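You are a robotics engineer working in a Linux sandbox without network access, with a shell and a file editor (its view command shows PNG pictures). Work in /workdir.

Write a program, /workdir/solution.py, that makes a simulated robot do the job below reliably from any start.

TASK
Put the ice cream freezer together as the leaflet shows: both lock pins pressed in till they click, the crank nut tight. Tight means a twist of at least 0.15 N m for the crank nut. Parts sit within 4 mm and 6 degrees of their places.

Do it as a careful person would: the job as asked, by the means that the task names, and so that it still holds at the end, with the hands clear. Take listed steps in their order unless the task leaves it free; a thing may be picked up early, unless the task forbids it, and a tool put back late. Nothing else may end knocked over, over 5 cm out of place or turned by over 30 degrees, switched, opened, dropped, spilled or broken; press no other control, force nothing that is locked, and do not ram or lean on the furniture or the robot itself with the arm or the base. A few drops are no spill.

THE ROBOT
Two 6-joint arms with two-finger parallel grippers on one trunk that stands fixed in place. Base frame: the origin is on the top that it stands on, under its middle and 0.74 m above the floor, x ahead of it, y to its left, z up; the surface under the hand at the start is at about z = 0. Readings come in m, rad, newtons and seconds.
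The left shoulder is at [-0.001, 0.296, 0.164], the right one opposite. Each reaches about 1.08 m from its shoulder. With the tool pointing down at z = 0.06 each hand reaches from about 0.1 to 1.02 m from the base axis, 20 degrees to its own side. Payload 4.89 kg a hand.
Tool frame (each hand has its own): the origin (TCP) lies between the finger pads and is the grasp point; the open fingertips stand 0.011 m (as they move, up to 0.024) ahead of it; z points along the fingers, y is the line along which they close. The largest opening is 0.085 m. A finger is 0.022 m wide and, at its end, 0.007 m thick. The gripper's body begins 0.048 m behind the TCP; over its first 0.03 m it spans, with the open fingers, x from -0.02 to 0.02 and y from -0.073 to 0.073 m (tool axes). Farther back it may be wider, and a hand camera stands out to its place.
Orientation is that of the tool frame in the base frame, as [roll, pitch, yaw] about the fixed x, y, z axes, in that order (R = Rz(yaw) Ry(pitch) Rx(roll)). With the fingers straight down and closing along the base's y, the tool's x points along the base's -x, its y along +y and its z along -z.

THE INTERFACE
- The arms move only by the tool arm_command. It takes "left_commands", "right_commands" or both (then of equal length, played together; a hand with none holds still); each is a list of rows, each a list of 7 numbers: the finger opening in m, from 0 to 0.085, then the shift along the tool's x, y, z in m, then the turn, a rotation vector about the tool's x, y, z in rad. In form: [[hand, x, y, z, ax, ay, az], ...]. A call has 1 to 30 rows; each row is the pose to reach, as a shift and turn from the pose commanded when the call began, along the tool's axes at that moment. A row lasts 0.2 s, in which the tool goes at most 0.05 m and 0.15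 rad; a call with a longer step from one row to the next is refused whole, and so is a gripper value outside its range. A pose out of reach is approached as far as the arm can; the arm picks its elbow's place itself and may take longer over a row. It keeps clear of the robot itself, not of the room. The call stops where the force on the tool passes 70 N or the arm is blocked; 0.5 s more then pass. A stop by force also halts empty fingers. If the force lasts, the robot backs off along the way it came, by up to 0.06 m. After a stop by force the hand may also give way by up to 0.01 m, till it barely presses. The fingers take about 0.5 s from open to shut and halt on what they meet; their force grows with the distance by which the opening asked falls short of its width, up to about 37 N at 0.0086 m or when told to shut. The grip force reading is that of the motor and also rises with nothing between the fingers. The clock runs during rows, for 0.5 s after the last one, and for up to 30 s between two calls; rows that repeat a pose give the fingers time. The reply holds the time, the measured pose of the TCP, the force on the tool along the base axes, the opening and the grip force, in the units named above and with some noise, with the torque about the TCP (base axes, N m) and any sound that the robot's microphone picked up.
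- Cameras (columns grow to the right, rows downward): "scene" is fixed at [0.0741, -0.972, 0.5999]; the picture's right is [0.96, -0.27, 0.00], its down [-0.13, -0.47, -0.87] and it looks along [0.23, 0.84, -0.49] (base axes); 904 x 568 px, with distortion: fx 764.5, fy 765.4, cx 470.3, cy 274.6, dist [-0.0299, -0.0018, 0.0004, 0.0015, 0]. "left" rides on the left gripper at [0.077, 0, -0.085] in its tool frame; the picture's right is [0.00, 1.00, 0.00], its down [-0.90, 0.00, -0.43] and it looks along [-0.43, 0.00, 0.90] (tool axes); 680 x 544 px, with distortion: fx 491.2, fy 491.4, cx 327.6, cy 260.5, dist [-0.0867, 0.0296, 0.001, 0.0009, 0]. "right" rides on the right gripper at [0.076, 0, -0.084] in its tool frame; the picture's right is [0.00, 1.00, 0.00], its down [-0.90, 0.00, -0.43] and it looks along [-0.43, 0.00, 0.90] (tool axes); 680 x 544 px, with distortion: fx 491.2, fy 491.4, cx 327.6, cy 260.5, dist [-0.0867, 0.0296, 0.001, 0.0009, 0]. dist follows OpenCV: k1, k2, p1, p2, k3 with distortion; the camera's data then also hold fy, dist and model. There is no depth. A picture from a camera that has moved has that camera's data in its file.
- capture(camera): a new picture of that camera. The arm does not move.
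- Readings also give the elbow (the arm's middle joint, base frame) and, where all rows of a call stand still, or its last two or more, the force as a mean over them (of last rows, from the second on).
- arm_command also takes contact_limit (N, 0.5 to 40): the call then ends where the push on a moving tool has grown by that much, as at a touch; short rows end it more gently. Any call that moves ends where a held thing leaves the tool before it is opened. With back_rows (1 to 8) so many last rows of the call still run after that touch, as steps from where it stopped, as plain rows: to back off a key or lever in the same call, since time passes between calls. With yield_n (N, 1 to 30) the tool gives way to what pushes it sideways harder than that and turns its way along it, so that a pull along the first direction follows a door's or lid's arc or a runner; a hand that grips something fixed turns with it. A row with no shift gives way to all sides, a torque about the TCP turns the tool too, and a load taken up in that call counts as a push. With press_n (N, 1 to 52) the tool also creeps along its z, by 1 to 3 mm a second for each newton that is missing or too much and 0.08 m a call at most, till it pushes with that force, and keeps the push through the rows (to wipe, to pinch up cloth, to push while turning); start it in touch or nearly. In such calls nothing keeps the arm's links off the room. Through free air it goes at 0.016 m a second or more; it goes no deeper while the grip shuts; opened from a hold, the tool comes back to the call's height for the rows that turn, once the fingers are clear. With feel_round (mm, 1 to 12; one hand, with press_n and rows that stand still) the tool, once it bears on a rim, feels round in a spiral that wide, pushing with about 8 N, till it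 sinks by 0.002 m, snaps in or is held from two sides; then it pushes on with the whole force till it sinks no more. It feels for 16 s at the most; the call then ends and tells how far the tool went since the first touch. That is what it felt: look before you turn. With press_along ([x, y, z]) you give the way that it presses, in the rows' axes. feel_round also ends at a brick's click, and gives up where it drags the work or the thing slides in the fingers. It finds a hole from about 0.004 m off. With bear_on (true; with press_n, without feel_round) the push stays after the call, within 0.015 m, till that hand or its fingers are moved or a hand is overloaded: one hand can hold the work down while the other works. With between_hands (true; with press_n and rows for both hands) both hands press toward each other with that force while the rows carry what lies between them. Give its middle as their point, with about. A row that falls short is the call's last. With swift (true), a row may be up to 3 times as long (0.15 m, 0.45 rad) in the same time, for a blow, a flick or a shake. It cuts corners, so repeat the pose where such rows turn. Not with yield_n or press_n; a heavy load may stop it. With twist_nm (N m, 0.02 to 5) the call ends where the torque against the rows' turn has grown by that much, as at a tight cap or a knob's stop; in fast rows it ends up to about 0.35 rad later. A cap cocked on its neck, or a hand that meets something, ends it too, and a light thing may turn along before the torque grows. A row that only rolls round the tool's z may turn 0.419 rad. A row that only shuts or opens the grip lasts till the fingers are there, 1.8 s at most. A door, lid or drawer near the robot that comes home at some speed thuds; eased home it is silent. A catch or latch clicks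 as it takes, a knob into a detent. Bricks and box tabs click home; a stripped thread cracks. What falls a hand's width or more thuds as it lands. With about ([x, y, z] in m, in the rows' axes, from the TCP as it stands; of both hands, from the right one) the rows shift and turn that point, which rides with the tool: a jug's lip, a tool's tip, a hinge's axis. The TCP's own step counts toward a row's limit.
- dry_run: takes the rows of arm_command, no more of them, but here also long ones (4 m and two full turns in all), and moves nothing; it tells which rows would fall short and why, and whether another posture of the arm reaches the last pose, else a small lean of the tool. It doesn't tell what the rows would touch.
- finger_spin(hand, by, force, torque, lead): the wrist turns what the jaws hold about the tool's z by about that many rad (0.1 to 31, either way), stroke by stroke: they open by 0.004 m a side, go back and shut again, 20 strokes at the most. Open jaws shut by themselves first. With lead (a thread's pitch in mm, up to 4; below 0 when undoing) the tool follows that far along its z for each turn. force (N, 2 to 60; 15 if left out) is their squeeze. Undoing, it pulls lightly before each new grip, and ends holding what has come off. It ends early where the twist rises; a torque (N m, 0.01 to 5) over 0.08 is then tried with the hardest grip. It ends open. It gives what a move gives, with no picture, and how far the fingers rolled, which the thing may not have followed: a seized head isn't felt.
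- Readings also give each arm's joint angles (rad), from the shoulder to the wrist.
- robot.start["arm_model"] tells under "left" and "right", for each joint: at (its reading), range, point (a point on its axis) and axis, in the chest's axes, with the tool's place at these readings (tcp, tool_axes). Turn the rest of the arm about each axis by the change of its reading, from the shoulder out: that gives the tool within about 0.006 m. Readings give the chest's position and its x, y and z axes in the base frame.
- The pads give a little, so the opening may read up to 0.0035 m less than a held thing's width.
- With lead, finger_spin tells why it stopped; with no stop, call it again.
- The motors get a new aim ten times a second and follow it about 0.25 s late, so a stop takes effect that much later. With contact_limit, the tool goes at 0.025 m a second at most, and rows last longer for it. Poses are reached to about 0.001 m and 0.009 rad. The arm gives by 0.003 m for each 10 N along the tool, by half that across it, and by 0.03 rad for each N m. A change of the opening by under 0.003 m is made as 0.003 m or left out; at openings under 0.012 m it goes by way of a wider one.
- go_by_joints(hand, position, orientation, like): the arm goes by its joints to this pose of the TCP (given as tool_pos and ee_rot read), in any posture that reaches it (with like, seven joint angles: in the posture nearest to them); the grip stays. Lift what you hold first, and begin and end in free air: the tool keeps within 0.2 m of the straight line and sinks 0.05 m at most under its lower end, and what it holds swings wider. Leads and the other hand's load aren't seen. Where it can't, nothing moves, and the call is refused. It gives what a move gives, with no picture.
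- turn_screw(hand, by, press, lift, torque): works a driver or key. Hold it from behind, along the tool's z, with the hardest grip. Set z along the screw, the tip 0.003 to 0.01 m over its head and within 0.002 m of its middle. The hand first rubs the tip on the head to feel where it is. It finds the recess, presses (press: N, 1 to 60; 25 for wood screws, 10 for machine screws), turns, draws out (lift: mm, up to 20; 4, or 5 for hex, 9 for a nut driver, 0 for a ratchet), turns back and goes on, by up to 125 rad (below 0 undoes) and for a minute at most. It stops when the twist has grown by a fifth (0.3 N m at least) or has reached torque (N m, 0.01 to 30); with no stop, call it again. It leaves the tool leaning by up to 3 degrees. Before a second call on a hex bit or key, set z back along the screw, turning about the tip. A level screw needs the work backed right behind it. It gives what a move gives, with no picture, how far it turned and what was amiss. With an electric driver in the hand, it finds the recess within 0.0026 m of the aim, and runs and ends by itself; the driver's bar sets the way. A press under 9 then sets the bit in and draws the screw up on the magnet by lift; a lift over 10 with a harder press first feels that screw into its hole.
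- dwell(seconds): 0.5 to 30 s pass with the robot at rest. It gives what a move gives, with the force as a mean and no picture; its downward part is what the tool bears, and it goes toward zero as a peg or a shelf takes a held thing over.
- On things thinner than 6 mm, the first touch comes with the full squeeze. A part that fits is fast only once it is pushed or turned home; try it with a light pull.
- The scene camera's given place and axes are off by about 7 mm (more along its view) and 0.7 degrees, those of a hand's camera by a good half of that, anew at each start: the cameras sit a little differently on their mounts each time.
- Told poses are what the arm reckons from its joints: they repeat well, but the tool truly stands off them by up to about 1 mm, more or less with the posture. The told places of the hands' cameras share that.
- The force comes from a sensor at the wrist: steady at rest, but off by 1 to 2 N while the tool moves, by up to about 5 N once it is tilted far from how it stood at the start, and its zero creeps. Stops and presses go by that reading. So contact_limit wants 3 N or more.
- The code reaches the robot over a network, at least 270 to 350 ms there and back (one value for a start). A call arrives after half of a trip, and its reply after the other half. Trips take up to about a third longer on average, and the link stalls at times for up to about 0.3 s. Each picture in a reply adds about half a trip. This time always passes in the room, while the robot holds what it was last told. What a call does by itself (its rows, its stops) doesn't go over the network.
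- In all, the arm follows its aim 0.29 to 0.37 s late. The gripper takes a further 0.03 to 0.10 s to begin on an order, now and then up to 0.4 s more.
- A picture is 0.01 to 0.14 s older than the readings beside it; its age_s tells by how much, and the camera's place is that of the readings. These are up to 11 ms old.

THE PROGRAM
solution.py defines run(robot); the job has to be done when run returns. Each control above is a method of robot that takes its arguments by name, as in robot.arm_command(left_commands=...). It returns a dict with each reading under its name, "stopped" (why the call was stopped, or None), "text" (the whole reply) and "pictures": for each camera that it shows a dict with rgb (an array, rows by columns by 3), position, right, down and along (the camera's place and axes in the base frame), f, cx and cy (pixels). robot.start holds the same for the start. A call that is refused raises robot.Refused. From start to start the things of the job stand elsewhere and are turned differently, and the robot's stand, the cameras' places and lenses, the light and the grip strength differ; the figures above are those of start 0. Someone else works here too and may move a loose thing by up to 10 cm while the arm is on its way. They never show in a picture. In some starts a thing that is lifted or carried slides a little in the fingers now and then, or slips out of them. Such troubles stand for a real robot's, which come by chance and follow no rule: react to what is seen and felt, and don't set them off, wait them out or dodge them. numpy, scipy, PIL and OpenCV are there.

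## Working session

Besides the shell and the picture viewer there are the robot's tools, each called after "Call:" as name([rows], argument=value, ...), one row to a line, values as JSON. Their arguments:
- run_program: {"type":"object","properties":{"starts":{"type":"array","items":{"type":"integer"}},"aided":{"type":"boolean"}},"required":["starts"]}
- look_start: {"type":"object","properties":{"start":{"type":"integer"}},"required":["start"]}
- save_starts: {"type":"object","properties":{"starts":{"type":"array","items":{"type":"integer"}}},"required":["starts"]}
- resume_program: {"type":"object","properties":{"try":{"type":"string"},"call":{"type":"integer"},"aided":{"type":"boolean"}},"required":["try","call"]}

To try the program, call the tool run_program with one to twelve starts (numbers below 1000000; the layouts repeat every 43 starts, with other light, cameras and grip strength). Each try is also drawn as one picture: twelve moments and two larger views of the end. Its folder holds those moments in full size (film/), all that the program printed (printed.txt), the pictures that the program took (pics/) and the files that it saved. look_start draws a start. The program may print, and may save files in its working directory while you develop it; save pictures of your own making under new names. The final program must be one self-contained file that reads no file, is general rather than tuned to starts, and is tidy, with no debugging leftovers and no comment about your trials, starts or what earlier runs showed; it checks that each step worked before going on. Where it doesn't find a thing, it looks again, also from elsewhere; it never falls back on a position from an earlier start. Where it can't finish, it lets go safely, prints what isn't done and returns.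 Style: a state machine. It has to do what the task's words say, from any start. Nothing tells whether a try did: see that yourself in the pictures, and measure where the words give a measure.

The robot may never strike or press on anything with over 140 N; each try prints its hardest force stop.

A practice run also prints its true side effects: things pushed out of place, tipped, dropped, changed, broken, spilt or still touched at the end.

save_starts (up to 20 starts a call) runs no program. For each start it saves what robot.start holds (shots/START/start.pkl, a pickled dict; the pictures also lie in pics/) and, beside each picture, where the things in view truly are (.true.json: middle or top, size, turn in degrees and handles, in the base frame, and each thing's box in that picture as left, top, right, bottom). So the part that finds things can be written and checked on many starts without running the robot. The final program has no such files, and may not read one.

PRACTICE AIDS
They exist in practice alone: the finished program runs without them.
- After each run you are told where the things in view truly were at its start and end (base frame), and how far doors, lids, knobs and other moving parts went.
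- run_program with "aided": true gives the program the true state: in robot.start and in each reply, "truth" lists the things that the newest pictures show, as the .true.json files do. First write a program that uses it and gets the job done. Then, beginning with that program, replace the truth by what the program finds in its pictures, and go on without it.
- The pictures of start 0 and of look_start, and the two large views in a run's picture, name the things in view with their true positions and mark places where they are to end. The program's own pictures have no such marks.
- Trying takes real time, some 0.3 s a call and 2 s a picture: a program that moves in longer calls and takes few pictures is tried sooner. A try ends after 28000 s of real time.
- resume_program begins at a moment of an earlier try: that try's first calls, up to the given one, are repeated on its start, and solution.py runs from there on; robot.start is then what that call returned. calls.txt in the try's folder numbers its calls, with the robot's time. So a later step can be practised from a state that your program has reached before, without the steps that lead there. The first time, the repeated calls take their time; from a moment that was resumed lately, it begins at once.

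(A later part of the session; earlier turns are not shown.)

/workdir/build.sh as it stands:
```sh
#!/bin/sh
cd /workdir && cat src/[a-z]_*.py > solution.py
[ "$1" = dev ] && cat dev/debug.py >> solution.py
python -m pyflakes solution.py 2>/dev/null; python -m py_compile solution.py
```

```bash
cd /workdir && grep -l BUG runs/051*/log.txt; for s in 140 146 152; do echo == $s; grep -B6 -A6 "^PICK:" runs/051_start$s/log.txt | cut -c1-200; done; echo == 138; grep -B4 -A10 "^INSERT:" runs/051_start138/log.txt | cut -c1-200; grep -h "^cal\| cal " runs/051*/log.txt | cut -c1-160
```

```text
== 140
lock pin: in place
[press #327-340 t508 cpu0] 
[choose #340-340 t508 cpu0] bush r 0>0 c0.8 at [ 0.403 -0.486 -0.001]
   #343 confirm bush:(0.5,-0.3,0.1) t0.0/0 0.71/60
   #347 confirm bush:(0.8,-0.0,-0.3) t0.0/0 0.76/88
[pick #340-355 t530 cpu1] 
PICK: the fingers do not hold the bush
[recover #355-357 t533 cpu0] 
[survey #357-383 t577 cpu8] 
[choose #383-383 t577 cpu0] bush r 0>0 c0.8 at [ 0.444 -0.514 -0.   ]
   #386 confirm bush:(0.3,-0.4,0.4) t0.0/0 0.70/60
   #390 confirm bush:(0.6,-0.5,-0.6) t0.0/0 0.74/88
[pick #383-401 t610 cpu1] 
== 146
bridge: in place
[insert #161-185 t301 cpu1] 
[choose #185-185 t301 cpu2] lock pin r 60>-30 c2.0 at [ 0.265 -0.41   0.01 ]
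   #190 confirm  pin:(0.4,0.6,0.0) t90.0/90 0.62/124
   #194 confirm  pin:(0.2,1.0,-0.4) t90.0/90 0.59/106
[pick #185-204 t335 cpu1] 
PICK: the fingers do not hold the lock pin
[recover #204-206 t338 cpu0] 
[survey #206-232 t384 cpu14] 
[choose #232-232 t384 cpu2] lock pin r 60>-30 c2.1 at [ 0.361 -0.427  0.01 ]
   #235 confirm  pin:(-0.1,0.7,-0.0) t90.0/90 0.59/122
   #239 confirm  pin:(-0.5,0.9,-0.6) t90.0/90 0.60/106
[pick #232-250 t426 cpu1] 
== 152
dasher: in place
[insert #82-101 t174 cpu1] 
[choose #101-101 t174 cpu1] lid l 30>30 c1.5 at [0.147 0.231 0.   ]
   #104 confirm lid:(-0.4,1.0,-0.3) t0.0/0 0.85/98
   #108 confirm lid:(-0.1,0.4,0.0) t0.0/0 0.82/106
[pick #101-118 t201 cpu0] 
PICK: the fingers do not hold the lid
[recover #118-120 t203 cpu0] 
[survey #120-145 t250 cpu11] 
[choose #145-145 t250 cpu2] lid l 30>30 c1.6 at [ 0.192  0.175 -0.001]
   #148 confirm lid:(-1.3,0.4,-0.2) t0.0/0 0.85/104
   #152 confirm lid:(-0.9,0.1,-0.2) t0.0/0 0.84/106
[pick #145-163 t289 cpu0] 
== 138
   #240 sight_held  pin:(0.2,-0.5,-0.6) t90.1/90 0.61/110 0.61/110 0.60/110 0.61/110 0.61/110 0.61/110 0.61/110 0.56/91 0.48/108 0.56/90 d[ 0.  -0.  -0.1] r[ 0.1 -0.2 -0. ]
[carry #239-240 t386 cpu0] lock pin r 60>-30 c2.0 at [ 0.526 -0.4    0.085]
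   #242 r {} z154.2 F[2.0, -0.5, -0.3] Tz0.09 w0.0 thud row 7 (right hand): the held thing left the tool; the commanded pose is now the meas
[insert #240-242 t390 cpu0] 
INSERT: the lock pin slipped out of the fingers
[recover #242-244 t392 cpu0] 
[survey #244-270 t437 cpu10] 
[choose #270-270 t437 cpu6] lock pin r* 0>0 c3.2 at [ 0.595 -0.393  0.01 ]
   #273 confirm  pin:(0.4,0.5,-0.2) t90.0/90 0.60/118
   #277 confirm  pin:(-0.1,0.0,-0.8) t90.0/90 0.57/110
[pick #270-288 t480 cpu1] 
   #289 sight_held  pin:(0.2,0.2,-0.8) t89.7/90 0.58/104 0.59/103 0.60/100 0.59/102 0.28/104 0.60/100 0.59/102 0.60/100 0.50/108 0.49/78 0.38/114 d[-0.3  0.1 -0.3] r[-0.   0.3 -0.1]
[carry #288-289 t480 cpu1] lock pin r* 0>-1 c3.2 at [ 0.596 -0.394  0.085]
   #292 sight_held  pin:(0.0,0.2,-0.9) t90.3/90 0.60/104 0.60/104 0.60/104 0.55/100 0.27/104 0.60/104 0.60/104 0.48/78 0.54/106 0.48/76 0.43/110 d[ 0.1  0.  -0.4] r[ 0.  -0.3  0. ]
   #296 r {'contact_limit': 5} z26.6 F[0.6, 0.6, 1.1] Tz-0.01 w0.0217  row 11 (right hand): touch; the comm
   cal left 0.95 [-0.7  1.9  5.6]
   cal right 0.96 [ 1.2  3.1 -5.5]
   cal left 0.94 [-1.8 -0.9 -1.9]
   cal right 0.94 [ 1.5  4.  -2.1]
   cal left 0.96 [-3.6 -1.2 -5.2]
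   cal right 0.95 [-3.2  1.4 -4.5]
   cal left 0.93 [3.5 4.8 1.6]
   cal right 0.97 [0.1 3.6 4.8]
   cal left 0.96 [2.4 0.4 3.5]
   cal right 0.96 [-1.2  2.2 -1.6]
   cal left 0.94 [-2.6 -2.6 -1.8]
   cal right 0.90 [ 2.5 -4.7  8.9]
   cal left 0.89 [-0.2  3.   5.6]
   cal right 0.95 [-2.9  0.1 -2.6]
   cal left 0.92 [ 3.  -6.1  2.9]
   cal right 0.94 [-1.1 -1.2 -5.2]
   cal left 0.94 [ 1.8  3.  -7.1]
   cal right 0.96 [ 2.2 -2.4 -7.7]
   cal left 0.94 [-1.3  5.1 -9.2]
   cal right 0.89 [ 4.8 -4.7  2.7]
   cal left 0.90 [-3.3  4.7  6.2]
   cal right 0.94 [ 2.2 -6.   1.5]
   cal left 0.97 [-1.5  4.9 -1.5]
   cal right 0.95 [-0.5 -1.9  3. ]
```

```bash
cd /workdir && export OMP_NUM_THREADS=1 OPENBLAS_NUM_THREADS=1; cat dev/margins.py | head -40; python dev/margins.py 051 2>&1 | tail -50
```

```text
import re,glob,sys,numpy as np,collections
S=collections.defaultdict(list)
for run in sys.argv[1:]:
  for f in sorted(glob.glob(f'/workdir/runs/{run}*/log.txt')):
    r=f.split('/')[3]
    for l in open(f):
        m=re.match(r' +#(\d+) (confirm|sight_held|check_seat|sight_freezer|sight_crank) +(\w+):(\(([^)]*)\))?',l)
        if not m: continue
        ms=[(float(a),int(b)) for a,b in re.findall(r' (\d\.\d\d)/(\d+)',l)]
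        tr=[.3+(a-.3)*b/(b+20) for a,b in ms] or [0]; t=max(tr) if m[2]=='sight_held' else min(tr)
        e=np.linalg.norm(np.array(m[5].split(','),float)) if m[5] else np.nan
        S[m[2],m[3]].append((t,e,r,m[1]))
for k,v in sorted(S.items()):
    lo=sorted(v)[:2]; hi=max(v,key=lambda x:np.nan_to_num(x[1]))
    print(k,len(v),'trust',np.round(np.median([x[0] for x in v]),2),[(round(x[0],2),x[2][:3]+x[2][9:],x[3]) for x in lo],'err',round(hi[1],1),hi[2],hi[3])
('check_seat', 'bush') 12 trust 0.68 [(0.65, '051133', '405'), (0.66, '05192', '401')] err 1.4 051_start130 405
('check_seat', 'can') 12 trust 0.81 [(0.74, '051146', '63'), (0.77, '051138', '67')] err 1.1 051_start146 63
('check_seat', 'idge') 12 trust 0.68 [(0.61, '051146', '185'), (0.65, '051149', '192')] err 1.3 051_start146 185
('check_seat', 'lid') 12 trust 0.72 [(0.65, '051146', '141'), (0.69, '051140', '147')] err 1.8 051_start133 142
('check_seat', 'pin') 24 trust 0.56 [(0.53, '05174', '221'), (0.53, '051140', '327')] err 3.4 051_start134 233
('check_seat', 'rank') 12 trust 0.62 [(0.48, '05174', '436'), (0.48, '051152', '453')] err 2.9 051_start133 459
('check_seat', 'sher') 12 trust 0.66 [(0.56, '051146', '100'), (0.63, '051130', '104')] err 2.0 051_start138 106
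('confirm', 'bush') 41 trust 0.68 [(0.56, '051146', '345'), (0.57, '05174', '316')] err 1.8 051_start92 154
('confirm', 'can') 24 trust 0.75 [(0.49, '051146', '33'), (0.59, '05174', '33')] err 1.5 051_start138 29
('confirm', 'idge') 24 trust 0.76 [(0.68, '051145', '157'), (0.69, '051149', '158')] err 1.6 051_start92 182
('confirm', 'lid') 26 trust 0.76 [(0.68, '051146', '109'), (0.71, '051138', '115')] err 1.6 051_start138 111
('confirm', 'nut') 36 trust 0.79 [(0.71, '051145', '460'), (0.72, '05192', '461')] err 2.0 051_start145 433
('confirm', 'pin') 94 trust 0.56 [(0.46, '051146', '295'), (0.48, '051133', '277')] err 3.0 051_start145 197
('confirm', 'rank') 24 trust 0.68 [(0.64, '051140', '441'), (0.64, '05192', '424')] err 1.5 051_start158 422
('confirm', 'sher') 24 trust 0.63 [(0.49, '051146', '70'), (0.55, '051146', '66')] err 1.7 051_start138 70
('sight_crank', 'rank') 25 trust 0.69 [(0.55, '051145', '504'), (0.58, '051158', '511')] err 2.7 051_start145 621
('sight_freezer', 'tub') 216 trust 0.65 [(0.3, '051130', '446'), (0.3, '051130', '449')] err 2.9 051_start74 165
('sight_held', 'bush') 34 trust 0.75 [(0.67, '051149', '350'), (0.68, '051149', '353')] err 1.8 051_start146 395
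('sight_held', 'can') 24 trust 0.69 [(0.58, '051146', '45'), (0.6, '051146', '51')] err 1.1 051_start138 45
('sight_held', 'idge') 24 trust 0.67 [(0.65, '051133', '171'), (0.65, '051149', '170')] err 1.3 051_start140 176
('sight_held', 'lid') 24 trust 0.63 [(0.6, '051130', '123'), (0.6, '051140', '133')] err 2.0 051_start146 127
('sight_held', 'nut') 32 trust 0.67 [(0.54, '051138', '561'), (0.56, '05192', '479')] err 1.9 051_start146 480
('sight_held', 'pin') 77 trust 0.57 [(0.46, '051134', '213'), (0.48, '05174', '254')] err 1.6 051_start146 251
('sight_held', 'rank') 24 trust 0.66 [(0.59, '051149', '446'), (0.61, '051146', '447')] err 1.9 051_start92 442
('sight_held', 'sher') 24 trust 0.73 [(0.61, '051146', '80'), (0.63, '051146', '86')] err 1.3 051_start140 91
```

```bash
cd /workdir && ./build.sh && wc -l solution.py && awk 'length>120' solution.py | wc -l; grep -n -i "truth\|open(\|pickle\|debug\|start[0-9]\|trial run\|TODO" solution.py; cat src/a_geometry.py src/b_parts.py
```

```text
2247 solution.py
0
"""Assemble the ice cream freezer with two arms and their hand cameras.

The parts are known as simple solids with edges and colours. These models are
matched to pictures, both on the table and in the fingers, and they also serve
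to keep the arms clear of everything. The job itself is the state machine in
the class Job. Lengths are in metres, except in the part models (millimetres).
"""
import copy
import itertools
from dataclasses import dataclass, field, replace
from enum import Enum
from functools import cached_property

import cv2
import numpy as np
from scipy import ndimage
from scipy.sparse.csgraph import dijkstra
from scipy.spatial.transform import Rotation

MM = 1e-3
DEG = np.pi / 180
UP = np.array([0.0, 0.0, 1.0])


class Trouble(Exception):
    """A step did not go as it should."""


class NoWay(Trouble):
    """An arm cannot get to where it should."""


class Lost(Trouble):
    """A thing is not where it should be."""


# --------------------------------------------------------------------- frames

def frame(position=(0, 0, 0), turn=(0, 0, 0)):
    """A 4 x 4 pose from a position and a rotation vector."""
    pose = np.eye(4)
    pose[:3, :3] = cv2.Rodrigues(np.array(turn, float))[0]
    pose[:3, 3] = position
    return pose


def shift(x=0.0, y=0.0, z=0.0):
    return frame((x, y, z))


def yawed(angle):
    return frame(turn=(0, 0, angle))


def pitched(angle):
    return frame(turn=(0, angle, 0))


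def inverse(pose):
    return np.linalg.inv(pose)


def mapped(pose, points):
    """Points given in a frame, as seen from outside it."""
    return np.asarray(points) @ pose[:3, :3].T + pose[:3, 3]


def turn_of(pose):
    return Rotation.from_matrix(pose[:3, :3]).as_rotvec()


def heading(pose):
    """The turn of a pose about the vertical, read from its y axis."""
    return np.arctan2(-pose[0, 1], pose[1, 1])


def lean(pose):
    """The angle between a pose's z axis and the vertical."""
    return np.arccos(np.clip(pose[2, 2], -1, 1))


def wrapped(angle, period=2 * np.pi):
    return (angle + period / 2) % period - period / 2


def unit(vectors):
    return vectors / np.maximum(np.linalg.norm(vectors, axis=-1, keepdims=True), 1e-12)


def ramp(value, zero, one):
    return np.clip((value - zero) / (one - zero), 0, 1)


def blend(first, last, share):
    """The pose a share of the way along the straight line between two poses."""
    step = inverse(first) @ last
    return first @ frame(step[:3, 3] * share, turn_of(step) * share)


HAND_DOWN = pitched(np.pi)


# --------------------------------------------------------------------- solids

@dataclass(eq=False)
class Solid:
    """A box with these half sizes or, with a hole radius, a ring about its z axis."""
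    pose: np.ndarray
    half: np.ndarray
    hole: float = None

    def placed(self, pose):
        return Solid(pose @ self.pose, self.half, self.hole)

    def local(self, points):
        return (points - self.pose[:3, 3]) @ self.pose[:3, :3]

    def distance(self, points):
        """Signed distance of points from the surface."""
        p = self.local(points)
        if self.hole is None:
            excess = np.abs(p) - self.half
        else:
            radius = np.hypot(p[:, 0], p[:, 1])
            across = radius - self.half[0]
            if self.hole:
                across = np.maximum(across, self.hole - radius)
            excess = np.stack([across, np.abs(p[:, 2]) - self.half[2]], 1)
        return np.linalg.norm(np.maximum(excess, 0), axis=1) + np.minimum(excess.max(1), 0)

    def hides(self, eye, points):
        """Which points the solid hides from the eye; grazing rays pass."""
        start = self.local(eye)
        way = self.local(points) - start
        way[np.abs(way) < 1e-9] = 1e-9
        half = self.half - 0.3 * MM
        ends = np.stack([(-half - start) / way, (half - start) / way])
        near = np.maximum(ends.min(0).max(1), 0)
        far = np.minimum(ends.max(0).min(1), 1 - 1.2 * MM / np.linalg.norm(way, axis=1))
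        if self.hole is None:
            return near < far
        closest = -(way[:, :2] @ start[:2]) / (way[:, :2] ** 2).sum(1)
        least, first, last = (np.linalg.norm(start[:2] + way[:, :2] * t[:, None], axis=1)
                              for t in (np.clip(closest, near, far), near, far))
        return (near < far) & (least < half[0]) & (np.maximum(first, last) > self.hole + 0.3 * MM)

    def skin(self, step):
        """Points on the surface, about a step apart."""
        x, y, z = (np.linspace(-h, h, int(np.ceil(2 * h / step)) + 1) for h in self.half)
        if self.hole is None:
            points = np.stack(np.meshgrid(x, y, z), -1).reshape(-1, 3)
            points = points[(np.abs(points) > self.half - 1e-9).any(1)]
        else:
            angles = np.linspace(0, 2 * np.pi, max(12, 3 * len(x)), endpoint=False)
            points = np.array([(self.half[0] * np.cos(a), self.half[0] * np.sin(a), h)
                               for a in angles for h in z])
        return mapped(self.pose, points)


def box(x0, x1, y0, y1, z0, z1):
    """A box between these bounds (mm)."""
    low, high = np.array([x0, y0, z0]) * MM, np.array([x1, y1, z1]) * MM
    return Solid(frame((low + high) / 2), np.abs(high - low) / 2)


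def ring(radius, z0, z1, hole=0, x=0):
    """An upright cylinder, perhaps with a bore (mm)."""
    return Solid(shift(x * MM, 0, (z0 + z1) / 2 * MM),
                 np.array([radius, radius, (z1 - z0) / 2]) * MM, hole * MM)


def rod(start, end, radius):
    """A cylinder between two points (m)."""
    start, end = np.asarray(start, float), np.asarray(end, float)
    way = unit(end - start)
    axis = np.cross(UP, way) + (1e-9, 0, 0)
    pose = frame((start + end) / 2, unit(axis) * np.arccos(np.clip(way[2], -1, 1)))
    return Solid(pose, np.array([radius, radius, np.linalg.norm(end - start) / 2]), 0.0)


def placed(solids, pose):
    return [solid.placed(pose) for solid in solids]


def gaps(solids, points, horizon=0.12):
    """Distance of each point from the nearest solid, as far as the horizon."""
    flat = points.reshape(-1, 3)
    result = np.full(len(flat), horizon)
    low, high = flat.min(0) - horizon, flat.max(0) + horizon
    for solid in solids:
        middle, reach = solid.pose[:3, 3], np.abs(solid.pose[:3, :3]) @ solid.half
        if (middle + reach > low).all() and (middle - reach < high).all():
            near = np.flatnonzero((np.abs(flat - middle) < reach + horizon).all(1))
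            result[near] = np.minimum(result[near], solid.distance(flat[near]))
    return result.reshape(points.shape[:-1])


def hidden(solids, eye, points):
    """Which points lie behind any of the solids, seen from the eye."""
    result = np.zeros(len(points), bool)
    sight = unit(points - eye)
    for solid in solids:
        way = solid.pose[:3, 3] - eye
        spare = way @ way - solid.half @ solid.half
        near = np.flatnonzero(~result & (sight @ way > (np.sqrt(spare) if spare > 0 else -np.inf)))
        if len(near):
            result[near] = solid.hides(eye, points[near])
    return result


# ---------------------------------------------------------------- part models

def circle(radius, z, count, x=0, y=0):
    """Points and tangents of a level circle (mm)."""
    angles = (np.arange(count) + 0.5) * 2 * np.pi / count
    cos, sin, zero = np.cos(angles), np.sin(angles), np.zeros(count)
    points = np.stack([x + radius * cos, y + radius * sin, z + zero], 1)
    return points * MM, np.stack([-sin, cos, zero], 1)


def line(start, end, count):
    """Points and tangents of a straight edge (mm)."""
    start, end = np.array(start, float), np.array(end, float)
    shares = (np.arange(count)[:, None] + 0.5) / count
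    return (start + (end - start) * shares) * MM, np.tile(unit(end - start), (count, 1))


def fourfold(start, end, count):
    """A straight edge with its mirror images in x and y."""
    signs = [np.array([x, y, 1]) for x in (1, -1) for y in (1, -1)]
    return [line(sign * start, sign * end, count) for sign in signs]


def lobes(z, count):
    """The outline of the nut's knob with its eight lobes."""
    def at(angles):
        radius = 14.4 - 0.52 * np.cos(8 * angles)
        return np.stack([radius * np.cos(angles), radius * np.sin(angles), z + 0 * angles], 1) * MM
    angles = (np.arange(count) + 0.5) * 2 * np.pi / count
    return at(angles), unit(at(angles + 0.01) - at(angles - 0.01))


def silhouette(bar, eye, rounding=0.8 * MM):
    """Points and tangents of the outline that an unturned box with rounded edges shows to the eye."""
    middle, half = bar.pose[:3, 3], bar.half - rounding
    points, tangents = [np.empty((0, 3))], [np.empty((0, 3))]
    for axis, signs in itertools.product(range(3), itertools.product((1, -1), repeat=2)):
        outward, tangent = np.insert(signs, axis, 0), np.eye(3)[axis]
        sight = eye - middle - outward * half
        if np.delete(sight * outward, axis).prod() < 0:
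            normal = unit(np.cross(tangent, sight))
            count = int(np.sqrt(half[axis] / MM) * 1.3)
            along = (2 * np.arange(count)[:, None] + 1 - count) / count * half[axis] * tangent
            points.append(middle + outward * half + np.sign(normal @ outward) * rounding * normal + along)
            tangents.append(np.tile(tangent, (count, 1)))
    return np.vstack(points), np.vstack(tangents)


def spots(*curves):
    return np.vstack([points for points, _ in curves])


@dataclass(eq=False)
class Model:
    """What a kind of thing looks like, in its own frame with z up from its foot."""
    name: str
    solids: list
    edges: list                                  # sharp edges
    colours: dict                                # points that show each colour
    flanks: list = field(default_factory=list)   # round walls: x, r0, z0, r1, z1, count
    bars: list = field(default_factory=list)     # boxes with rounded edges
    period: float = 2 * np.pi                    # its symmetry about z; 0 if round
    rests: tuple = ((0, 0),)                     # ways to lie: lean (degrees), height (mm), perhaps a roll
    falls: tuple = ()                            # further ways to lie, after a fall
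    fallen_colours: dict = None                  # for those, if the other colours do not suit

    @cached_property
    def radius(self):
        return np.linalg.norm(self.outline(UP)[0][:, :2], axis=1).max()

    @property
    def small(self):
        return self.radius < 0.03

    @staticmethod
    def resting(tilt, height, roll=0):
        return shift(z=height * MM) @ pitched(tilt * DEG) @ yawed(roll * DEG)

    def ways_to_lie(self, upset):
        return self.rests + self.falls * upset

    def colours_in(self, rest):
        return self.fallen_colours if self.fallen_colours and rest in self.falls else self.colours

    def outline(self, eye):
        """Points and tangents of the edges, with the outlines of flanks and bars as seen from the eye."""
        curves = self.edges + [silhouette(bar, eye) for bar in self.bars]
        for x, r0, z0, r1, z1, count in self.flanks:
            dx, dy, dz = eye / MM - (x, 0, z0)
            cosine = (r0 + (r1 - r0) / (z1 - z0) * dz) / max(np.hypot(dx, dy), 1e-6)
            if abs(cosine) < 0.9:
                for angle in np.arctan2(dy, dx) + np.arccos(cosine) * np.array([1, -1]):
                    cos, sin = np.cos(angle), np.sin(angle)
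                    curves.append(line((x + r0 * cos, r0 * sin, z0),
                                       (x + r1 * cos, r1 * sin, z1), count))
        return np.vstack([c[0] for c in curves]), np.vstack([c[1] for c in curves])


TUB = Model(
    'tub',
    solids=[ring(83, 0, 16), ring(86, 16, 55, 74), ring(90, 55, 100, 78), ring(93.2, 100, 134.8, 82)]
    + [part for s in (1, -1) for part in (
        box(86 * s, 113.8 * s, -21, 21, 132, 175.7), box(88 * s, 99 * s, -12, 12, 85, 132),
        box(86 * s, 114 * s, 17, 21.7, 176, 186.4), box(86 * s, 114 * s, -21.7, -17, 176, 186.4))],
    edges=[circle(93.2, 134.8, 48), circle(83.7, 134.8, 48), circle(4.5, 175.7, 16, 100),
           circle(4.5, 175.7, 16, -100), *fourfold((113.8, 1, 175.7), (113.8, 15, 175.7), 4),
           *fourfold((86, 1, 175.7), (86, 15, 175.7), 4), *fourfold((88, 21.7, 186.4), (112, 21.7, 186.4), 6)],
    colours={'wood': spots(circle(88.5, 135, 28))[[1, 2, 3, 5, 8, 10, 11, 12, 15, 16, 17, 19, 22, 24, 25, 26]],
             'green': spots(*fourfold((90, 10, 176), (110, 10, 176), 3))},
    period=np.pi)

CAN = Model(
    'cream can',
    solids=[ring(45.9, 0, 4), ring(45.9, 4, 128, 42.7)],
    edges=[circle(45.9, 128, 48), circle(42.7, 128, 48), circle(45.7, 0.5, 32)],
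    flanks=[(0, 45.9, 10, 45.9, 120, 8)],
    colours={'edged': spots(circle(44.5, 128, 24)), 'not edged': spots(circle(28, 128, 8), circle(62, 128, 8))},
    period=0, falls=((90, 46),),
    fallen_colours={'edged': spots(*(line((0, y, 0), (0, y, 128), 6) for y in (-46, 46)),
                                   *([part[4:12] for part in circle(45.5, z, 16)] for z in (0, 128))),
                    'not edged': spots(*(line((0, y, 0), (0, y, 128), 3) for y in (-75, 75)),
                                       *(line((-33, y, 20), (-33, y, 108), 3) for y in (-31, 31)),
                                       *(line((-30, -40, z), (-30, 40, z), 3) for z in (-25, 153)))})

BLADES = [box(-41, 41, -3.3, 3.3, 0, 9.8), box(-3.3, 3.3, -40.8, 40.8, 0, 9.8),
          box(-1.9, 1.9, -27.7, 27.7, 28.3, 40.7), box(-1.9, 1.9, -27.7, 27.7, 60.4, 72.8),
          box(29, 41, -3.2, 3.2, 9, 91.5), box(-41, -29, -3.2, 3.2, 9, 91.5), box(-39.7, 39.7, -2.6, 2.6, 92.3, 99.7)]

DASHER = Model(
    'dasher',
    solids=[ring(5.9, 0, 184.6), ring(3.9, 184.6, 207.7)] + BLADES,
    edges=[circle(3, 207.7, 16), circle(5.3, 184.6, 12)],
    flanks=[(0, 5.9, 104, 5.9, 182, 14), (0, 3.9, 187, 3.9, 206, 8)],
    bars=BLADES,
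    colours={'edged': spots(line((0, 0, 100), (0, 0, 205), 6), line((-40, 0, 96), (40, 0, 96), 6),
                            line((0, -28, 66), (0, 28, 66), 4), line((0, -41, 7), (0, 41, 7), 4)),
             'not edged': spots(circle(30, 190, 8), circle(68, 50, 8))},
    period=np.pi, falls=((100, 38.2, 60), (100, 38.2, -60), (100, 41, 90), (100, 41, 0)),
    fallen_colours={'edged': spots(line((0, 0, 0), (0, 0, 205), 12)),
                    'tan': spots(*(line((x, 0, 12), (x, 0, 88), 6) for x in (-35, 35))),
                    'not tan': spots(circle(58, 50, 8), circle(35, 110, 4), circle(35, -8, 4), circle(12, 50, 8))})

LID = Model(
    'lid',
    solids=[ring(49.9, 0, 8, 47), ring(49.9, 8, 12, 6.6), ring(15.7, 12, 29.9, 6.6)],
    edges=[circle(49.9, 12, 48), circle(49.9, 0, 48), circle(15.7, 29.9, 32), circle(6.6, 29.9, 24)],
    flanks=[(0, 15.8, 13, 15.8, 29, 4)],
    colours={'blue': spots(circle(42, 12, 16), circle(11, 30, 4)), 'not blue': spots(circle(62, 12, 12))},
    period=0)

BRIDGE = Model(
    'bridge',
    solids=[box(20, 114, -16, 16, 0, 11.9), box(-114, -20, -16, 16, 0, 11.9), ring(24.9, 0, 17.4, 10.5),
            box(24, 80, -3, 3, 12, 17), box(-80, -24, -3, 3, 12, 17)],
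    edges=[*fourfold((28, 15.9, 11.9), (112, 15.9, 11.9), 10), *fourfold((28, 15.9, 0), (112, 15.9, 0), 6),
           *fourfold((113.9, 1, 11.9), (113.9, 15, 11.9), 4), circle(24.9, 17.4, 32), circle(10.5, 17.4, 24),
           circle(5.2, 11.9, 16, 100), circle(5.2, 11.9, 16, -100)],
    colours={'green': spots(*fourfold((25, 10, 12), (112, 10, 12), 5), circle(19, 18, 8))},
    period=np.pi)

PIN = Model(
    'lock pin',
    solids=[ring(2.1, -25, -21), ring(4, -21, 0), ring(8.9, 0, 2.7), ring(10.9, 2.7, 15.2), ring(7, 15.2, 19.5)],
    edges=[circle(6.4, 19.4, 20), circle(10.9, 15.2, 28), circle(10.9, 2.7, 28), circle(8.9, -0.1, 20),
           circle(2.1, -25.1, 8)],
    flanks=[(0, 10.9, 3.5, 10.9, 14.5, 6), (0, 4, -20, 4, -1, 10), (0, 10.9, 15.2, 6.4, 19.4, 3)],
    colours={'red': spots(circle(6, 5, 4), circle(6, 14, 4))},
    period=0, rests=((90, 11),), falls=((132, 18.2), (180, 19.5)))

BUSH = Model(
    'bush',
    solids=[ring(9.6, 0, 14.4, 6.4), ring(14.9, 14.4, 23, 6.4)],
    edges=[circle(14.5, 23, 36), circle(6.4, 23, 24), circle(14.9, 14.4, 36), circle(9.1, 0, 24),
           circle(7.5, 0, 24)],
    flanks=[(0, 14.9, 15, 14.9, 22, 5), (0, 9.6, 2, 9.6, 13.5, 5)],
    colours={'brass': spots(circle(10, 15, 12)), 'not brass': spots(circle(28, 15, 12))},
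    period=0, rests=((0, 0), (180, 23), (69, 8.7), (90, 15)))

LEVER = box(10, 85, -7.8, 7.8, 0.3, 8.3)

CRANK = Model(
    'crank',
    solids=[ring(12.6, 0, 14.1, 4.2), LEVER, ring(11.6, 8, 45, x=75), ring(7.5, 45, 52, x=75)],
    edges=[circle(12.6, 14.1, 36), circle(12.6, 0, 24), circle(4.2, 14.1, 20), circle(7, 52, 16, 75)],
    flanks=[(0, 12.6, 1, 12.6, 13, 4), (75, 11.4, 20, 11.8, 42, 4)],
    bars=[LEVER],
    colours={'green': spots(circle(9, 12, 6), line((15, 0, 6), (55, 0, 6), 6)),
             'not green': spots(circle(4, 45, 4, 75), circle(4, 8, 2, -22))},
    falls=((90, 12.6, 90), (90, 12.6, -90)))

NUT = Model(
    'crank nut',
    solids=[ring(8.7, 0, 12.9), ring(14.1, 12.9, 22), ring(7, 22, 24)],
    edges=[lobes(22, 64), lobes(12.9, 64), circle(8.7, 0, 20)],
    flanks=[(0, 8.7, 1, 8.7, 10, 3)],
    colours={'dark': spots(circle(8, 17, 8)), 'not dark': spots(circle(26, 17, 12))},
    period=np.pi / 4, falls=((68, 8), (90, 14.1), (180, 24)))

HOLDER = Model(
    'pin holder',
    solids=[box(-90, 90, -25, 25, 0, 30)],
    edges=[*fourfold((2, 25, 30), (88, 25, 30), 8), *fourfold((90, 2, 30), (90, 23, 30), 4),
           *fourfold((2, 25, 0), (88, 25, 0), 4), circle(5.5, 30, 16)],
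    colours={'brown': spots(*fourfold((0, 19, 30), (95, 19, 30), 5))},
    period=np.pi)


def on_panel(across, up):
    """A point of the leaflet's slanted face, from its lower edge's middle (mm)."""
    return across, -97 + up * np.cos(61 * DEG), 3 + up * np.sin(61 * DEG)


LEAFLET = Model(
    'leaflet',
    solids=[box(-210, 210, 0, 306, -8, 0).placed(frame(np.array(on_panel(0, 0)) * MM, (61 * DEG, 0, 0))),
            box(-210, 210, -60, 97, 0, 4), box(-150, 150, 20, 97, 0, 150)],
    edges=[*(line(on_panel(x, 5), on_panel(x, 300), 20) for x in (-209.5, 209.5)),
           *(line(on_panel(-195, up), on_panel(195, up), 24) for up in (1.5, 98, 186, 274)),
           *(line(on_panel(x, 102), on_panel(x, 270), 12) for x in (-100, 0, 100)),
           *(line(on_panel(x, 14), on_panel(x, 94), 6) for x in (-100, 50))],
    colours={'edged': MM * np.array([on_panel(*place) for place in (
                 (-25, 50), (125, 50), (-150, 55), (-50, 128), (50, 128), (150, 128), (-50, 220), (50, 220),
                 *((across, 6) for across in range(-180, 181, 60)))]),
             'not edged': MM * np.array([on_panel(*place) for place in (
                 (-78, 50), (27, 50), (68, 30), (185, 30), (-13, 155), (18, 155), (-13, 225), (118, 250))])})

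FINGERS = Model(
    'open fingers',
    solids=[],
    edges=[edge for y in (-42.55, 42.55) for edge in (
        line((10.9, y * 1.035, 7.86), (10.9, y, 7.86), 4), line((8, y, 11.2), (-8, y, 11.2), 10),
        line((-10.9, y, 6), (-10.9, y, -23), 16))],
    colours={})
```

```bash
cd /workdir && cat src/e_vision.py src/f_search.py
```

```text
# ------------------------------------------------------------------- pictures

def sampled(image, pixels):
    """An image's values at pixel positions (n, m, 2)."""
    return cv2.remap(image, pixels.astype(np.float32), None, cv2.INTER_LINEAR, borderMode=cv2.BORDER_REPLICATE)


class View:
    """A picture of a hand camera, with where it was taken from."""

    def __init__(self, picture, arm):
        axes = np.stack([picture[axis] for axis in ('right', 'down', 'along')], 1)
        self.arm = arm
        self.tool = frame(arm.tool[:3, 3], Rotation.from_matrix(axes @ CAMERA[:3, :3].T).as_rotvec())
        self.lens = np.array([[picture['f'], 0, picture['cx']], [0, picture['fy'], picture['cy']], [0, 0, 1]])
        self.distortion = np.array(picture['dist'], float)
        self.image = picture['rgb'].astype(np.float32)
        self.size = np.array(self.image.shape[1::-1])
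        self.robot = arm.solids(camera=False) + arm.partner.solids() + Room.POLE
        self.load = placed(arm.load, arm.tool)

    @property
    def pose(self):
        return self.tool @ self.arm.mount

    def project(self, points):
        """The pixels of points, and which of them lie in the picture."""
        local = mapped(inverse(self.pose), points)
        x, y = np.moveaxis(local[..., :2] / np.maximum(local[..., 2:], 1e-3), -1, 0)
        k1, k2, p1, p2, k3 = self.distortion
        square = np.minimum(x * x + y * y, 2)
        radial = 1 + square * (k1 + square * (k2 + square * k3))
        pixels = np.stack([x * radial + 2 * p1 * x * y + p2 * (square + 2 * x * x),
                           y * radial + 2 * p2 * x * y + p1 * (square + 2 * y * y)], -1)
        pixels = pixels * self.lens.diagonal()[:2] + self.lens[:2, 2]
        return pixels, (local[..., 2] > 0.02) & ((pixels > 3) & (pixels < self.size - 4)).all(-1)

    def sights(self, step):
        """For a grid of pixels, the points where their rays meet the table or end far off."""
        grid = np.stack(np.meshgrid(*(np.arange(0.0, size, step) for size in self.size)), -1)
        plane = cv2.undistortPoints(grid.reshape(-1, 1, 2), self.lens, self.distortion).reshape(grid.shape)
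        rays = np.dstack([plane, np.ones(grid.shape[:2])]) @ self.pose[:3, :3].T
        return self.pose[:3, 3] + rays * self.pose[2, 3] / np.maximum(-rays[..., 2:], 0.1)

    def shows(self, points, solids):
        """Which points are in the picture and behind neither the robot, its load, nor these solids."""
        inside = self.project(points)[1]
        if inside.any():
            inside[inside] = ~hidden(self.robot + self.load + solids, self.pose[:3, 3], points[inside])
        return inside

    def edges_across(self, pixels, tangents, reach):
        """Offsets (n, 5) along the normals of the clearest edges within reach, and how clear they are."""
        normals = tangents[:, ::-1] * (1, -1)
        offsets = np.arange(-np.ceil(reach) - 2, np.ceil(reach) + 2.1, 0.5)
        across = pixels[:, None] + normals[:, None] * offsets[:, None]
        profile = np.mean([sampled(self.image, across + tangents[:, None] * t) for t in (-1.5, 0, 1.5)], 0)
        slope = np.linalg.norm(ndimage.gaussian_filter1d(profile, 1.4, axis=1, order=1), axis=2)
        contrast = slope / (ndimage.gaussian_filter1d(profile.mean(2), 3, axis=1) + 30)
        before, here, after = slope[:, 2:-4], slope[:, 3:-3], slope[:, 4:-2]
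        peaks = np.where((here > before) & (here >= after), contrast[:, 3:-3], 0)
        exact = offsets[3:-3] + 0.25 * (before - after) / np.minimum(before + after - 2 * here, -1e-6)
        best = np.argsort(-peaks, 1)[:, :5]
        peaks = np.take_along_axis(peaks, best, 1) ** 2
        return np.take_along_axis(exact, best, 1), peaks / (peaks + 0.04 ** 2)


# -------------------------------------------------------------- matching edges

def freedom(across, up, tilt, spin):
    """How far a thing may be off (mm, degrees), as spreads of its six small motions."""
    return np.diag([across * MM, across * MM, up * MM, tilt * DEG, tilt * DEG, spin * DEG])


def edge_evidence(things, views, others, pivot, spread, widest):
    """For the visible edge points: how they move with the things, and the edges found near them."""
    solids = others + [solid for thing in things for solid in thing.solids()]
    found = []
    for view in views:
        outlines = [thing.outline(view.pose[:3, 3]) for thing in things]
        points, tangents = (np.vstack(part) for part in zip(*outlines))
        seen = np.flatnonzero(view.shows(points, solids))
        if things[0].lying and not things[0].model.small:    # a circle seen edge on must not count many times
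            seen = seen[np.unique(view.project(points[seen])[0] // 8, axis=0, return_index=True)[1]]
        if len(seen) < 6:
            continue
        points, tangents = points[seen], tangents[seen]
        pixels = view.project(points)[0]
        along = unit(view.project(points + 1e-4 * tangents)[0] - pixels)
        motions = spread[:3].T + np.cross(spread[3:].T, (points - pivot)[:, None])
        moves = (view.project(points[:, None] + 0.01 * motions)[0] - pixels[:, None]) / 0.01
        rates = (moves * (along[:, ::-1] * (1, -1))[:, None]).sum(2)
        reach = np.clip(2.5 * np.linalg.norm(rates, axis=1).max() * widest, 3, 45)
        found.append((rates, *view.edges_across(pixels, along, reach)))
    return [np.vstack(part) for part in zip(*found)]


def agreement(steps, rates, offsets, clearness, tolerance):
    """How well each found edge agrees with its edge point after each of some steps."""
    misses = offsets - (steps @ rates.T)[..., None]
    return clearness * np.exp(-0.5 * np.minimum((misses / tolerance) ** 2, 50))


@dataclass
class Match:
    share: float = 0.0   # of the visible edge points, how many lie on an edge
    count: int = 0       # how many are visible

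    @property
    def merit(self):
        return (self.share - 0.3) * self.count

    @property
    def trust(self):
        """The share, discounted where few points are visible."""
        return 0.3 + self.merit / (self.count + 20)


def fit(things, views, others, spread, blur=1.0, pivot=None):
    """Move things as one body, within the spread, till their edges lie on those in the pictures.

    Others are solids that may hide them; blur is how many pixels an edge may be off.
    """
    chance = np.random.default_rng(0)
    pivot = things[0].position.copy() if pivot is None else pivot
    gone = np.zeros(spread.shape[1])
    for widest in (1, 0.3, 0):
        evidence = edge_evidence(things, views, others, pivot, spread, widest)
        if not evidence:
            return Match()
        rates, offsets, _ = evidence
        coarse = max(np.linalg.norm(rates, axis=1).mean() * widest / 3, 1.3 * blur)
        steps = chance.normal(size=(300 if widest else 1, len(gone))) * widest
        steps[0] = 0
        steps = steps[np.argsort(-agreement(steps, *evidence, coarse).max(2).sum(1))[:10]]
        for tolerance in np.geomspace(coarse, 0.8 * blur, 8):
            weights = agreement(steps, *evidence, tolerance)
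            weights /= (weights.sum(2, keepdims=True) + 0.15) * max(tolerance, blur) ** 2
            normal = (rates.T * weights.sum(2)[:, None]) @ rates + np.eye(len(gone))
            steps = np.linalg.solve(normal, ((weights * offsets).sum(2) @ rates - gone)[..., None])[..., 0]
        scores = agreement(steps, *evidence, blur).max(2).sum(1)
        best = np.argmax(scores - 0.5 * ((steps + gone) ** 2).sum(1))
        motion = spread @ steps[best]
        for thing in things:
            thing.pose = frame(pivot + motion[:3], motion[3:]) @ frame(-pivot) @ thing.pose
        pivot, gone = pivot + motion[:3], gone + steps[best]
        match = Match(scores[best] / len(rates), len(rates))
    return match


def best_fit(trials, views, others, spread, blur=1.0):
    """Fit each of some guesses at a thing; gives the best match and its guess."""
    tries = [(fit([trial], views, others, spread, blur), trial) for trial in trials]
    return max(tries, key=lambda entry: entry[0].merit)


def calibrate(arm, views):
    """Find where a hand's camera really sits, from where its open fingers appear."""
    view = copy.copy(views[0])
    view.image, view.robot = np.mean([other.image for other in views], 0), []
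    eye = view.pose
    trials = [Thing(FINGERS, frame(eye[:3, :3] @ offset * MM) @ view.tool)
              for offset in itertools.product((-6, 0, 6), (-6, 0, 6), (-9, 0, 9))]
    spread = np.kron(np.eye(2), eye[:3, :3]) @ freedom(3, 6, 0.5, 0.5)
    match, fingers = best_fit(trials, [view], [], spread, 0.35)
    if match.share > arm.mount_share:
        arm.mount, arm.mount_share = inverse(fingers.pose) @ eye, match.share


# -------------------------------------------------------------- finding things

CELL = 0.004
TABLE_X, TABLE_Y = np.arange(-0.08, 0.92, CELL), np.arange(-0.72, 0.84, CELL)


def colour_maps(image):
    """How much each pixel shows each colour, judged against the table, which fills most of a picture."""
    logs = np.log(cv2.GaussianBlur(image, (0, 0), 1) + 8)
    red, green, blue = np.moveaxis(logs - np.median(logs[::4, ::4], (0, 1)), 2, 0)
    warm, cold, light = red - green, blue - green, (red + green + blue) / 3
    slope = np.hypot(*np.gradient(light))
    ruddy = ramp(warm, 0.08, 0.18) * ramp(warm, 0.6, 0.45)
    return {'green': ramp(warm, -0.12, -0.3) * ramp(cold, 0.35, 0.15),
            'blue': ramp(cold, 0.25, 0.45) * ramp(warm, -0.05, -0.2),
            'red': ramp(warm, 0.45, 0.75),
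            'brass': ramp(cold, -0.28, -0.5) * ramp(warm, 0.7, 0.5),
            'wood': ruddy * ramp(cold, -0.1, -0.2),
            'brown': ruddy * ramp(cold, -0.32, -0.2),
            'tan': ramp(warm, 0.04, 0.09) * ramp(warm, 0.35, 0.25) * ramp(cold, -0.03, -0.09),
            'dark': ramp(light, -0.3, -0.9) * ramp(np.abs(warm), 0.3, 0.15),
            'edged': ramp(cv2.GaussianBlur(slope, (0, 0), 1.5), 0.015, 0.06),
            'table': ramp(np.abs(warm), 0.25, 0.15) * ramp(cold, 0.42, 0.3) * ramp(light, -0.9, -0.6)}


class Mosaic:
    """What some views show, laid out over the table, except for what is already accounted for."""

    def __init__(self, views):
        self.views = views
        self.colours = [colour_maps(view.image) for view in views]
        self.sights = [view.sights(4) for view in views]
        self.covered = [hidden(view.robot + view.load, view.pose[:3, 3], sights.reshape(-1, 3))
                        for view, sights in zip(views, self.sights)]
        self.right_end, self.left_end, self.front_end = self.table_ends()

    def on_table(self, x, y):
        return (x > -0.03) & (x < self.front_end) & (y > self.right_end) & (y < self.left_end)

    def cover(self, solids):
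        for view, sights, covered in zip(self.views, self.sights, self.covered):
            covered |= hidden(solids, view.pose[:3, 3], sights.reshape(-1, 3))

    def layer(self, colour, height):
        """How much of a colour the views show at a height over each cell; NaN where none looks."""
        cells = np.stack(np.broadcast_arrays(TABLE_X[:, None], TABLE_Y, height), -1)
        total = weight = 0
        for view, colours, sights, covered in zip(self.views, self.colours, self.sights, self.covered):
            pixels, inside = view.project(cells)
            free = 1 - cv2.dilate(covered.reshape(sights.shape[:2]).astype(np.float32), None)
            seen = inside * sampled(free, pixels / 4)
            total, weight = total + seen * sampled(colours[colour], pixels), weight + seen
        return np.where(weight > 0.3, total / np.maximum(weight, 0.3), np.nan).astype(np.float32)

    def candidates(self, model, rest):
        """The poses in which the colours best suit a model that lies in this way, with their scores."""
        colours, pose = model.colours_in(rest), model.resting(*rest)
        if rest in model.falls:
            pose = frame(-mapped(pose, spots(model.outline(UP))).mean(0) * (1, 1, 0)) @ pose
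        groups, layers = [], {}
        for name, points in colours.items():
            group = []
            for point in mapped(pose, points):
                key = name, max(round(point[2] / CELL), 0)
                if key not in layers:
                    layer = self.layer(name.split()[-1], key[1] * CELL)
                    layer = np.nan_to_num(1 - layer, nan=0.7) if 'not' in name else np.nan_to_num(layer, nan=0.2)
                    layers[key] = np.pad(layer, 60)
                group.append((point, layers[key]))
            groups.append(group)
        period, radius = (2 * np.pi, 0.07) if rest in model.falls else (model.period, model.radius)
        headings = np.arange(0, period or 0.01, 1.5 * CELL / radius)
        scores = np.ones((len(headings), len(TABLE_X), len(TABLE_Y)), np.float32)
        for score, angle in zip(scores, headings):
            turn = yawed(angle)[:2, :3] / CELL
            for group in groups:
                corners = [np.rint(turn @ point).astype(int) + 60 for point, _ in group]
                score *= sum(layer[i:i + len(TABLE_X), j:j + len(TABLE_Y)]
                             for (i, j), (_, layer) in zip(corners, group)) / len(group)
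        scores *= self.on_table(TABLE_X[:, None], TABLE_Y)
        scores = ndimage.gaussian_filter(scores, (0.5, 0.6, 0.6), mode='wrap')
        window = (2 * int(len(headings) / (period or 1) / 2) + 1, 7, 7)
        peaks = np.argwhere((scores == ndimage.maximum_filter(scores, window, mode='wrap'))
                            & (scores > max(0.12, 0.6 * scores.max())))
        return [(scores[k, i, j], shift(TABLE_X[i], TABLE_Y[j]) @ yawed(headings[k]) @ pose)
                for k, i, j in sorted(peaks, key=lambda peak: -scores[tuple(peak)])[:8]]

    def table_ends(self):
        """Where the table is seen to end: to the right, to the left and ahead."""
        table = self.layer('table', 0)

        def end(strip, places, least):
            beyond = (places > least) & (np.nansum(strip, 0) <= 0.5 * np.isfinite(strip).sum(0))
            return places[beyond].min(initial=places.max())
        across = table[(TABLE_X > 0.15) & (TABLE_X < 0.7)]
        return (-end(across, -TABLE_Y, 0.5), end(across, TABLE_Y, 0.55),
                end(table[:, np.abs(TABLE_Y) < 0.5].T, TABLE_X, 0.7))


def hollowness(can, views, others):
    """Whether the end that is taken for a can's mouth looks hollow (up to 1) or flat (down to -1)."""
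    points = mapped(can.pose, spots(circle(15, 128.5, 6), circle(28, 128.5, 12), circle(38, 128.5, 18)))
    total, weight = 0, 0.1
    for view in views:
        facing = unit(view.pose[:3, 3] - points[0]) @ can.pose[:3, 2]
        seen = view.shows(points, others)
        if facing > 0.2 and seen.sum() > 3:
            logs = np.log(view.image.mean(2) + 8)
            values = sampled(logs, view.project(points[None, seen])[0]) - np.median(logs)
            hollow = max(ramp(values.std(), 0.07, 0.17), ramp(values.mean(), -0.7, -1.2))
            total, weight = total + (2 * hollow - 1) * facing * seen.mean(), weight + facing * seen.mean()
    return total / weight


def recognise(thing, views, others, across, upset):
    """Try the ways in which a thing may lie about where it is thought to be, and keep the best.

    The way that it is thought to lie gives way only to a clearly better one. If it may have been
    upset, it may also lie in its fallen ways, or aslant on something.
    """
    model = thing.model
    middle = next(iter(model.colours_in(thing.rest).values())).mean(0)
    place = mapped(thing.pose, middle) * (1, 1, 0)
    floors = {0}
    for solid in others:
        top = solid.pose[2, 3] + solid.half[2]
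        if solid.pose[2, 2] > 0.99 and top < 0.035 and model.small \
                and solid.distance(place[None] + UP * solid.pose[2, 3])[0] < 0.008:
            floors.add(round(top / (2 * MM)) * 2 * MM)
    tries = []
    for rest, floor in itertools.product(model.ways_to_lie(upset), floors):
        if not model.small and rest[0] != thing.rest[0]:
            continue
        if rest[0] % 180 == 0:
            turns, tilt = {0, model.period / 2}, 0.01
            spin = min(6 * MM / model.radius / DEG, 20) if model.period else 0.01
        elif model.small:
            turns, tilt, spin = np.arange(12) * 30 * DEG, 0.01, 20
        else:
            turns, tilt, spin = (0,), 2 * bool(model.period), 4
        for turn in turns:
            pose = yawed(thing.bearing + turn) @ model.resting(*rest)
            trial = Thing(model, frame(place - mapped(pose, middle) * (1, 1, 0) + UP * floor) @ pose)
            favour = 1.2 if rest == thing.rest and displacement(thing, trial) < 3 * MM else 1
            pivot = mapped(trial.pose, middle) if trial.lying and not model.small else None
            match = fit([trial], views, others, freedom(across, 1, tilt, spin), 1.2, pivot)
            tries.append((match.merit * favour, match, trial))
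    _, match, best = max(tries, key=lambda entry: entry[0])
    thing.pose = best.pose
    if model is CAN and thing.lying:
        flipped = Thing(CAN, thing.pose @ shift(z=128 * MM) @ frame(turn=(np.pi, 0, 0)))
        if hollowness(flipped, views, others) > hollowness(thing, views, others) + 0.2:
            thing.pose = flipped.pose
    elif upset and not model.small and match.trust < 0.6:
        spread = freedom(across, 8, 5, 3 if model.period else 0.01)
        aslant = fit([best], views, others, spread, 1.2, mapped(best.pose, middle))
        if aslant.trust > match.trust + 0.1:
            thing.pose, match = best.pose, aslant
    return match


def search(mosaic, model, others, upset=False):
    """The thing of this model that the mosaic's views show, if there is one."""
    best, least = None, 1.65
    for rest in model.rests[:1] if model.small else model.ways_to_lie(upset):
        for score, pose in mosaic.candidates(model, rest):
            thing = Thing(model, pose)
            match = recognise(thing, mosaic.views, others, 5, upset)
            quality = score + 0.2 * (rest in model.falls) + 2 * match.trust
            if quality > least and (not thing.fallen or mosaic.on_table(*thing.skin().T[:2]).all()):
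                best, least = thing, quality
    return best
```

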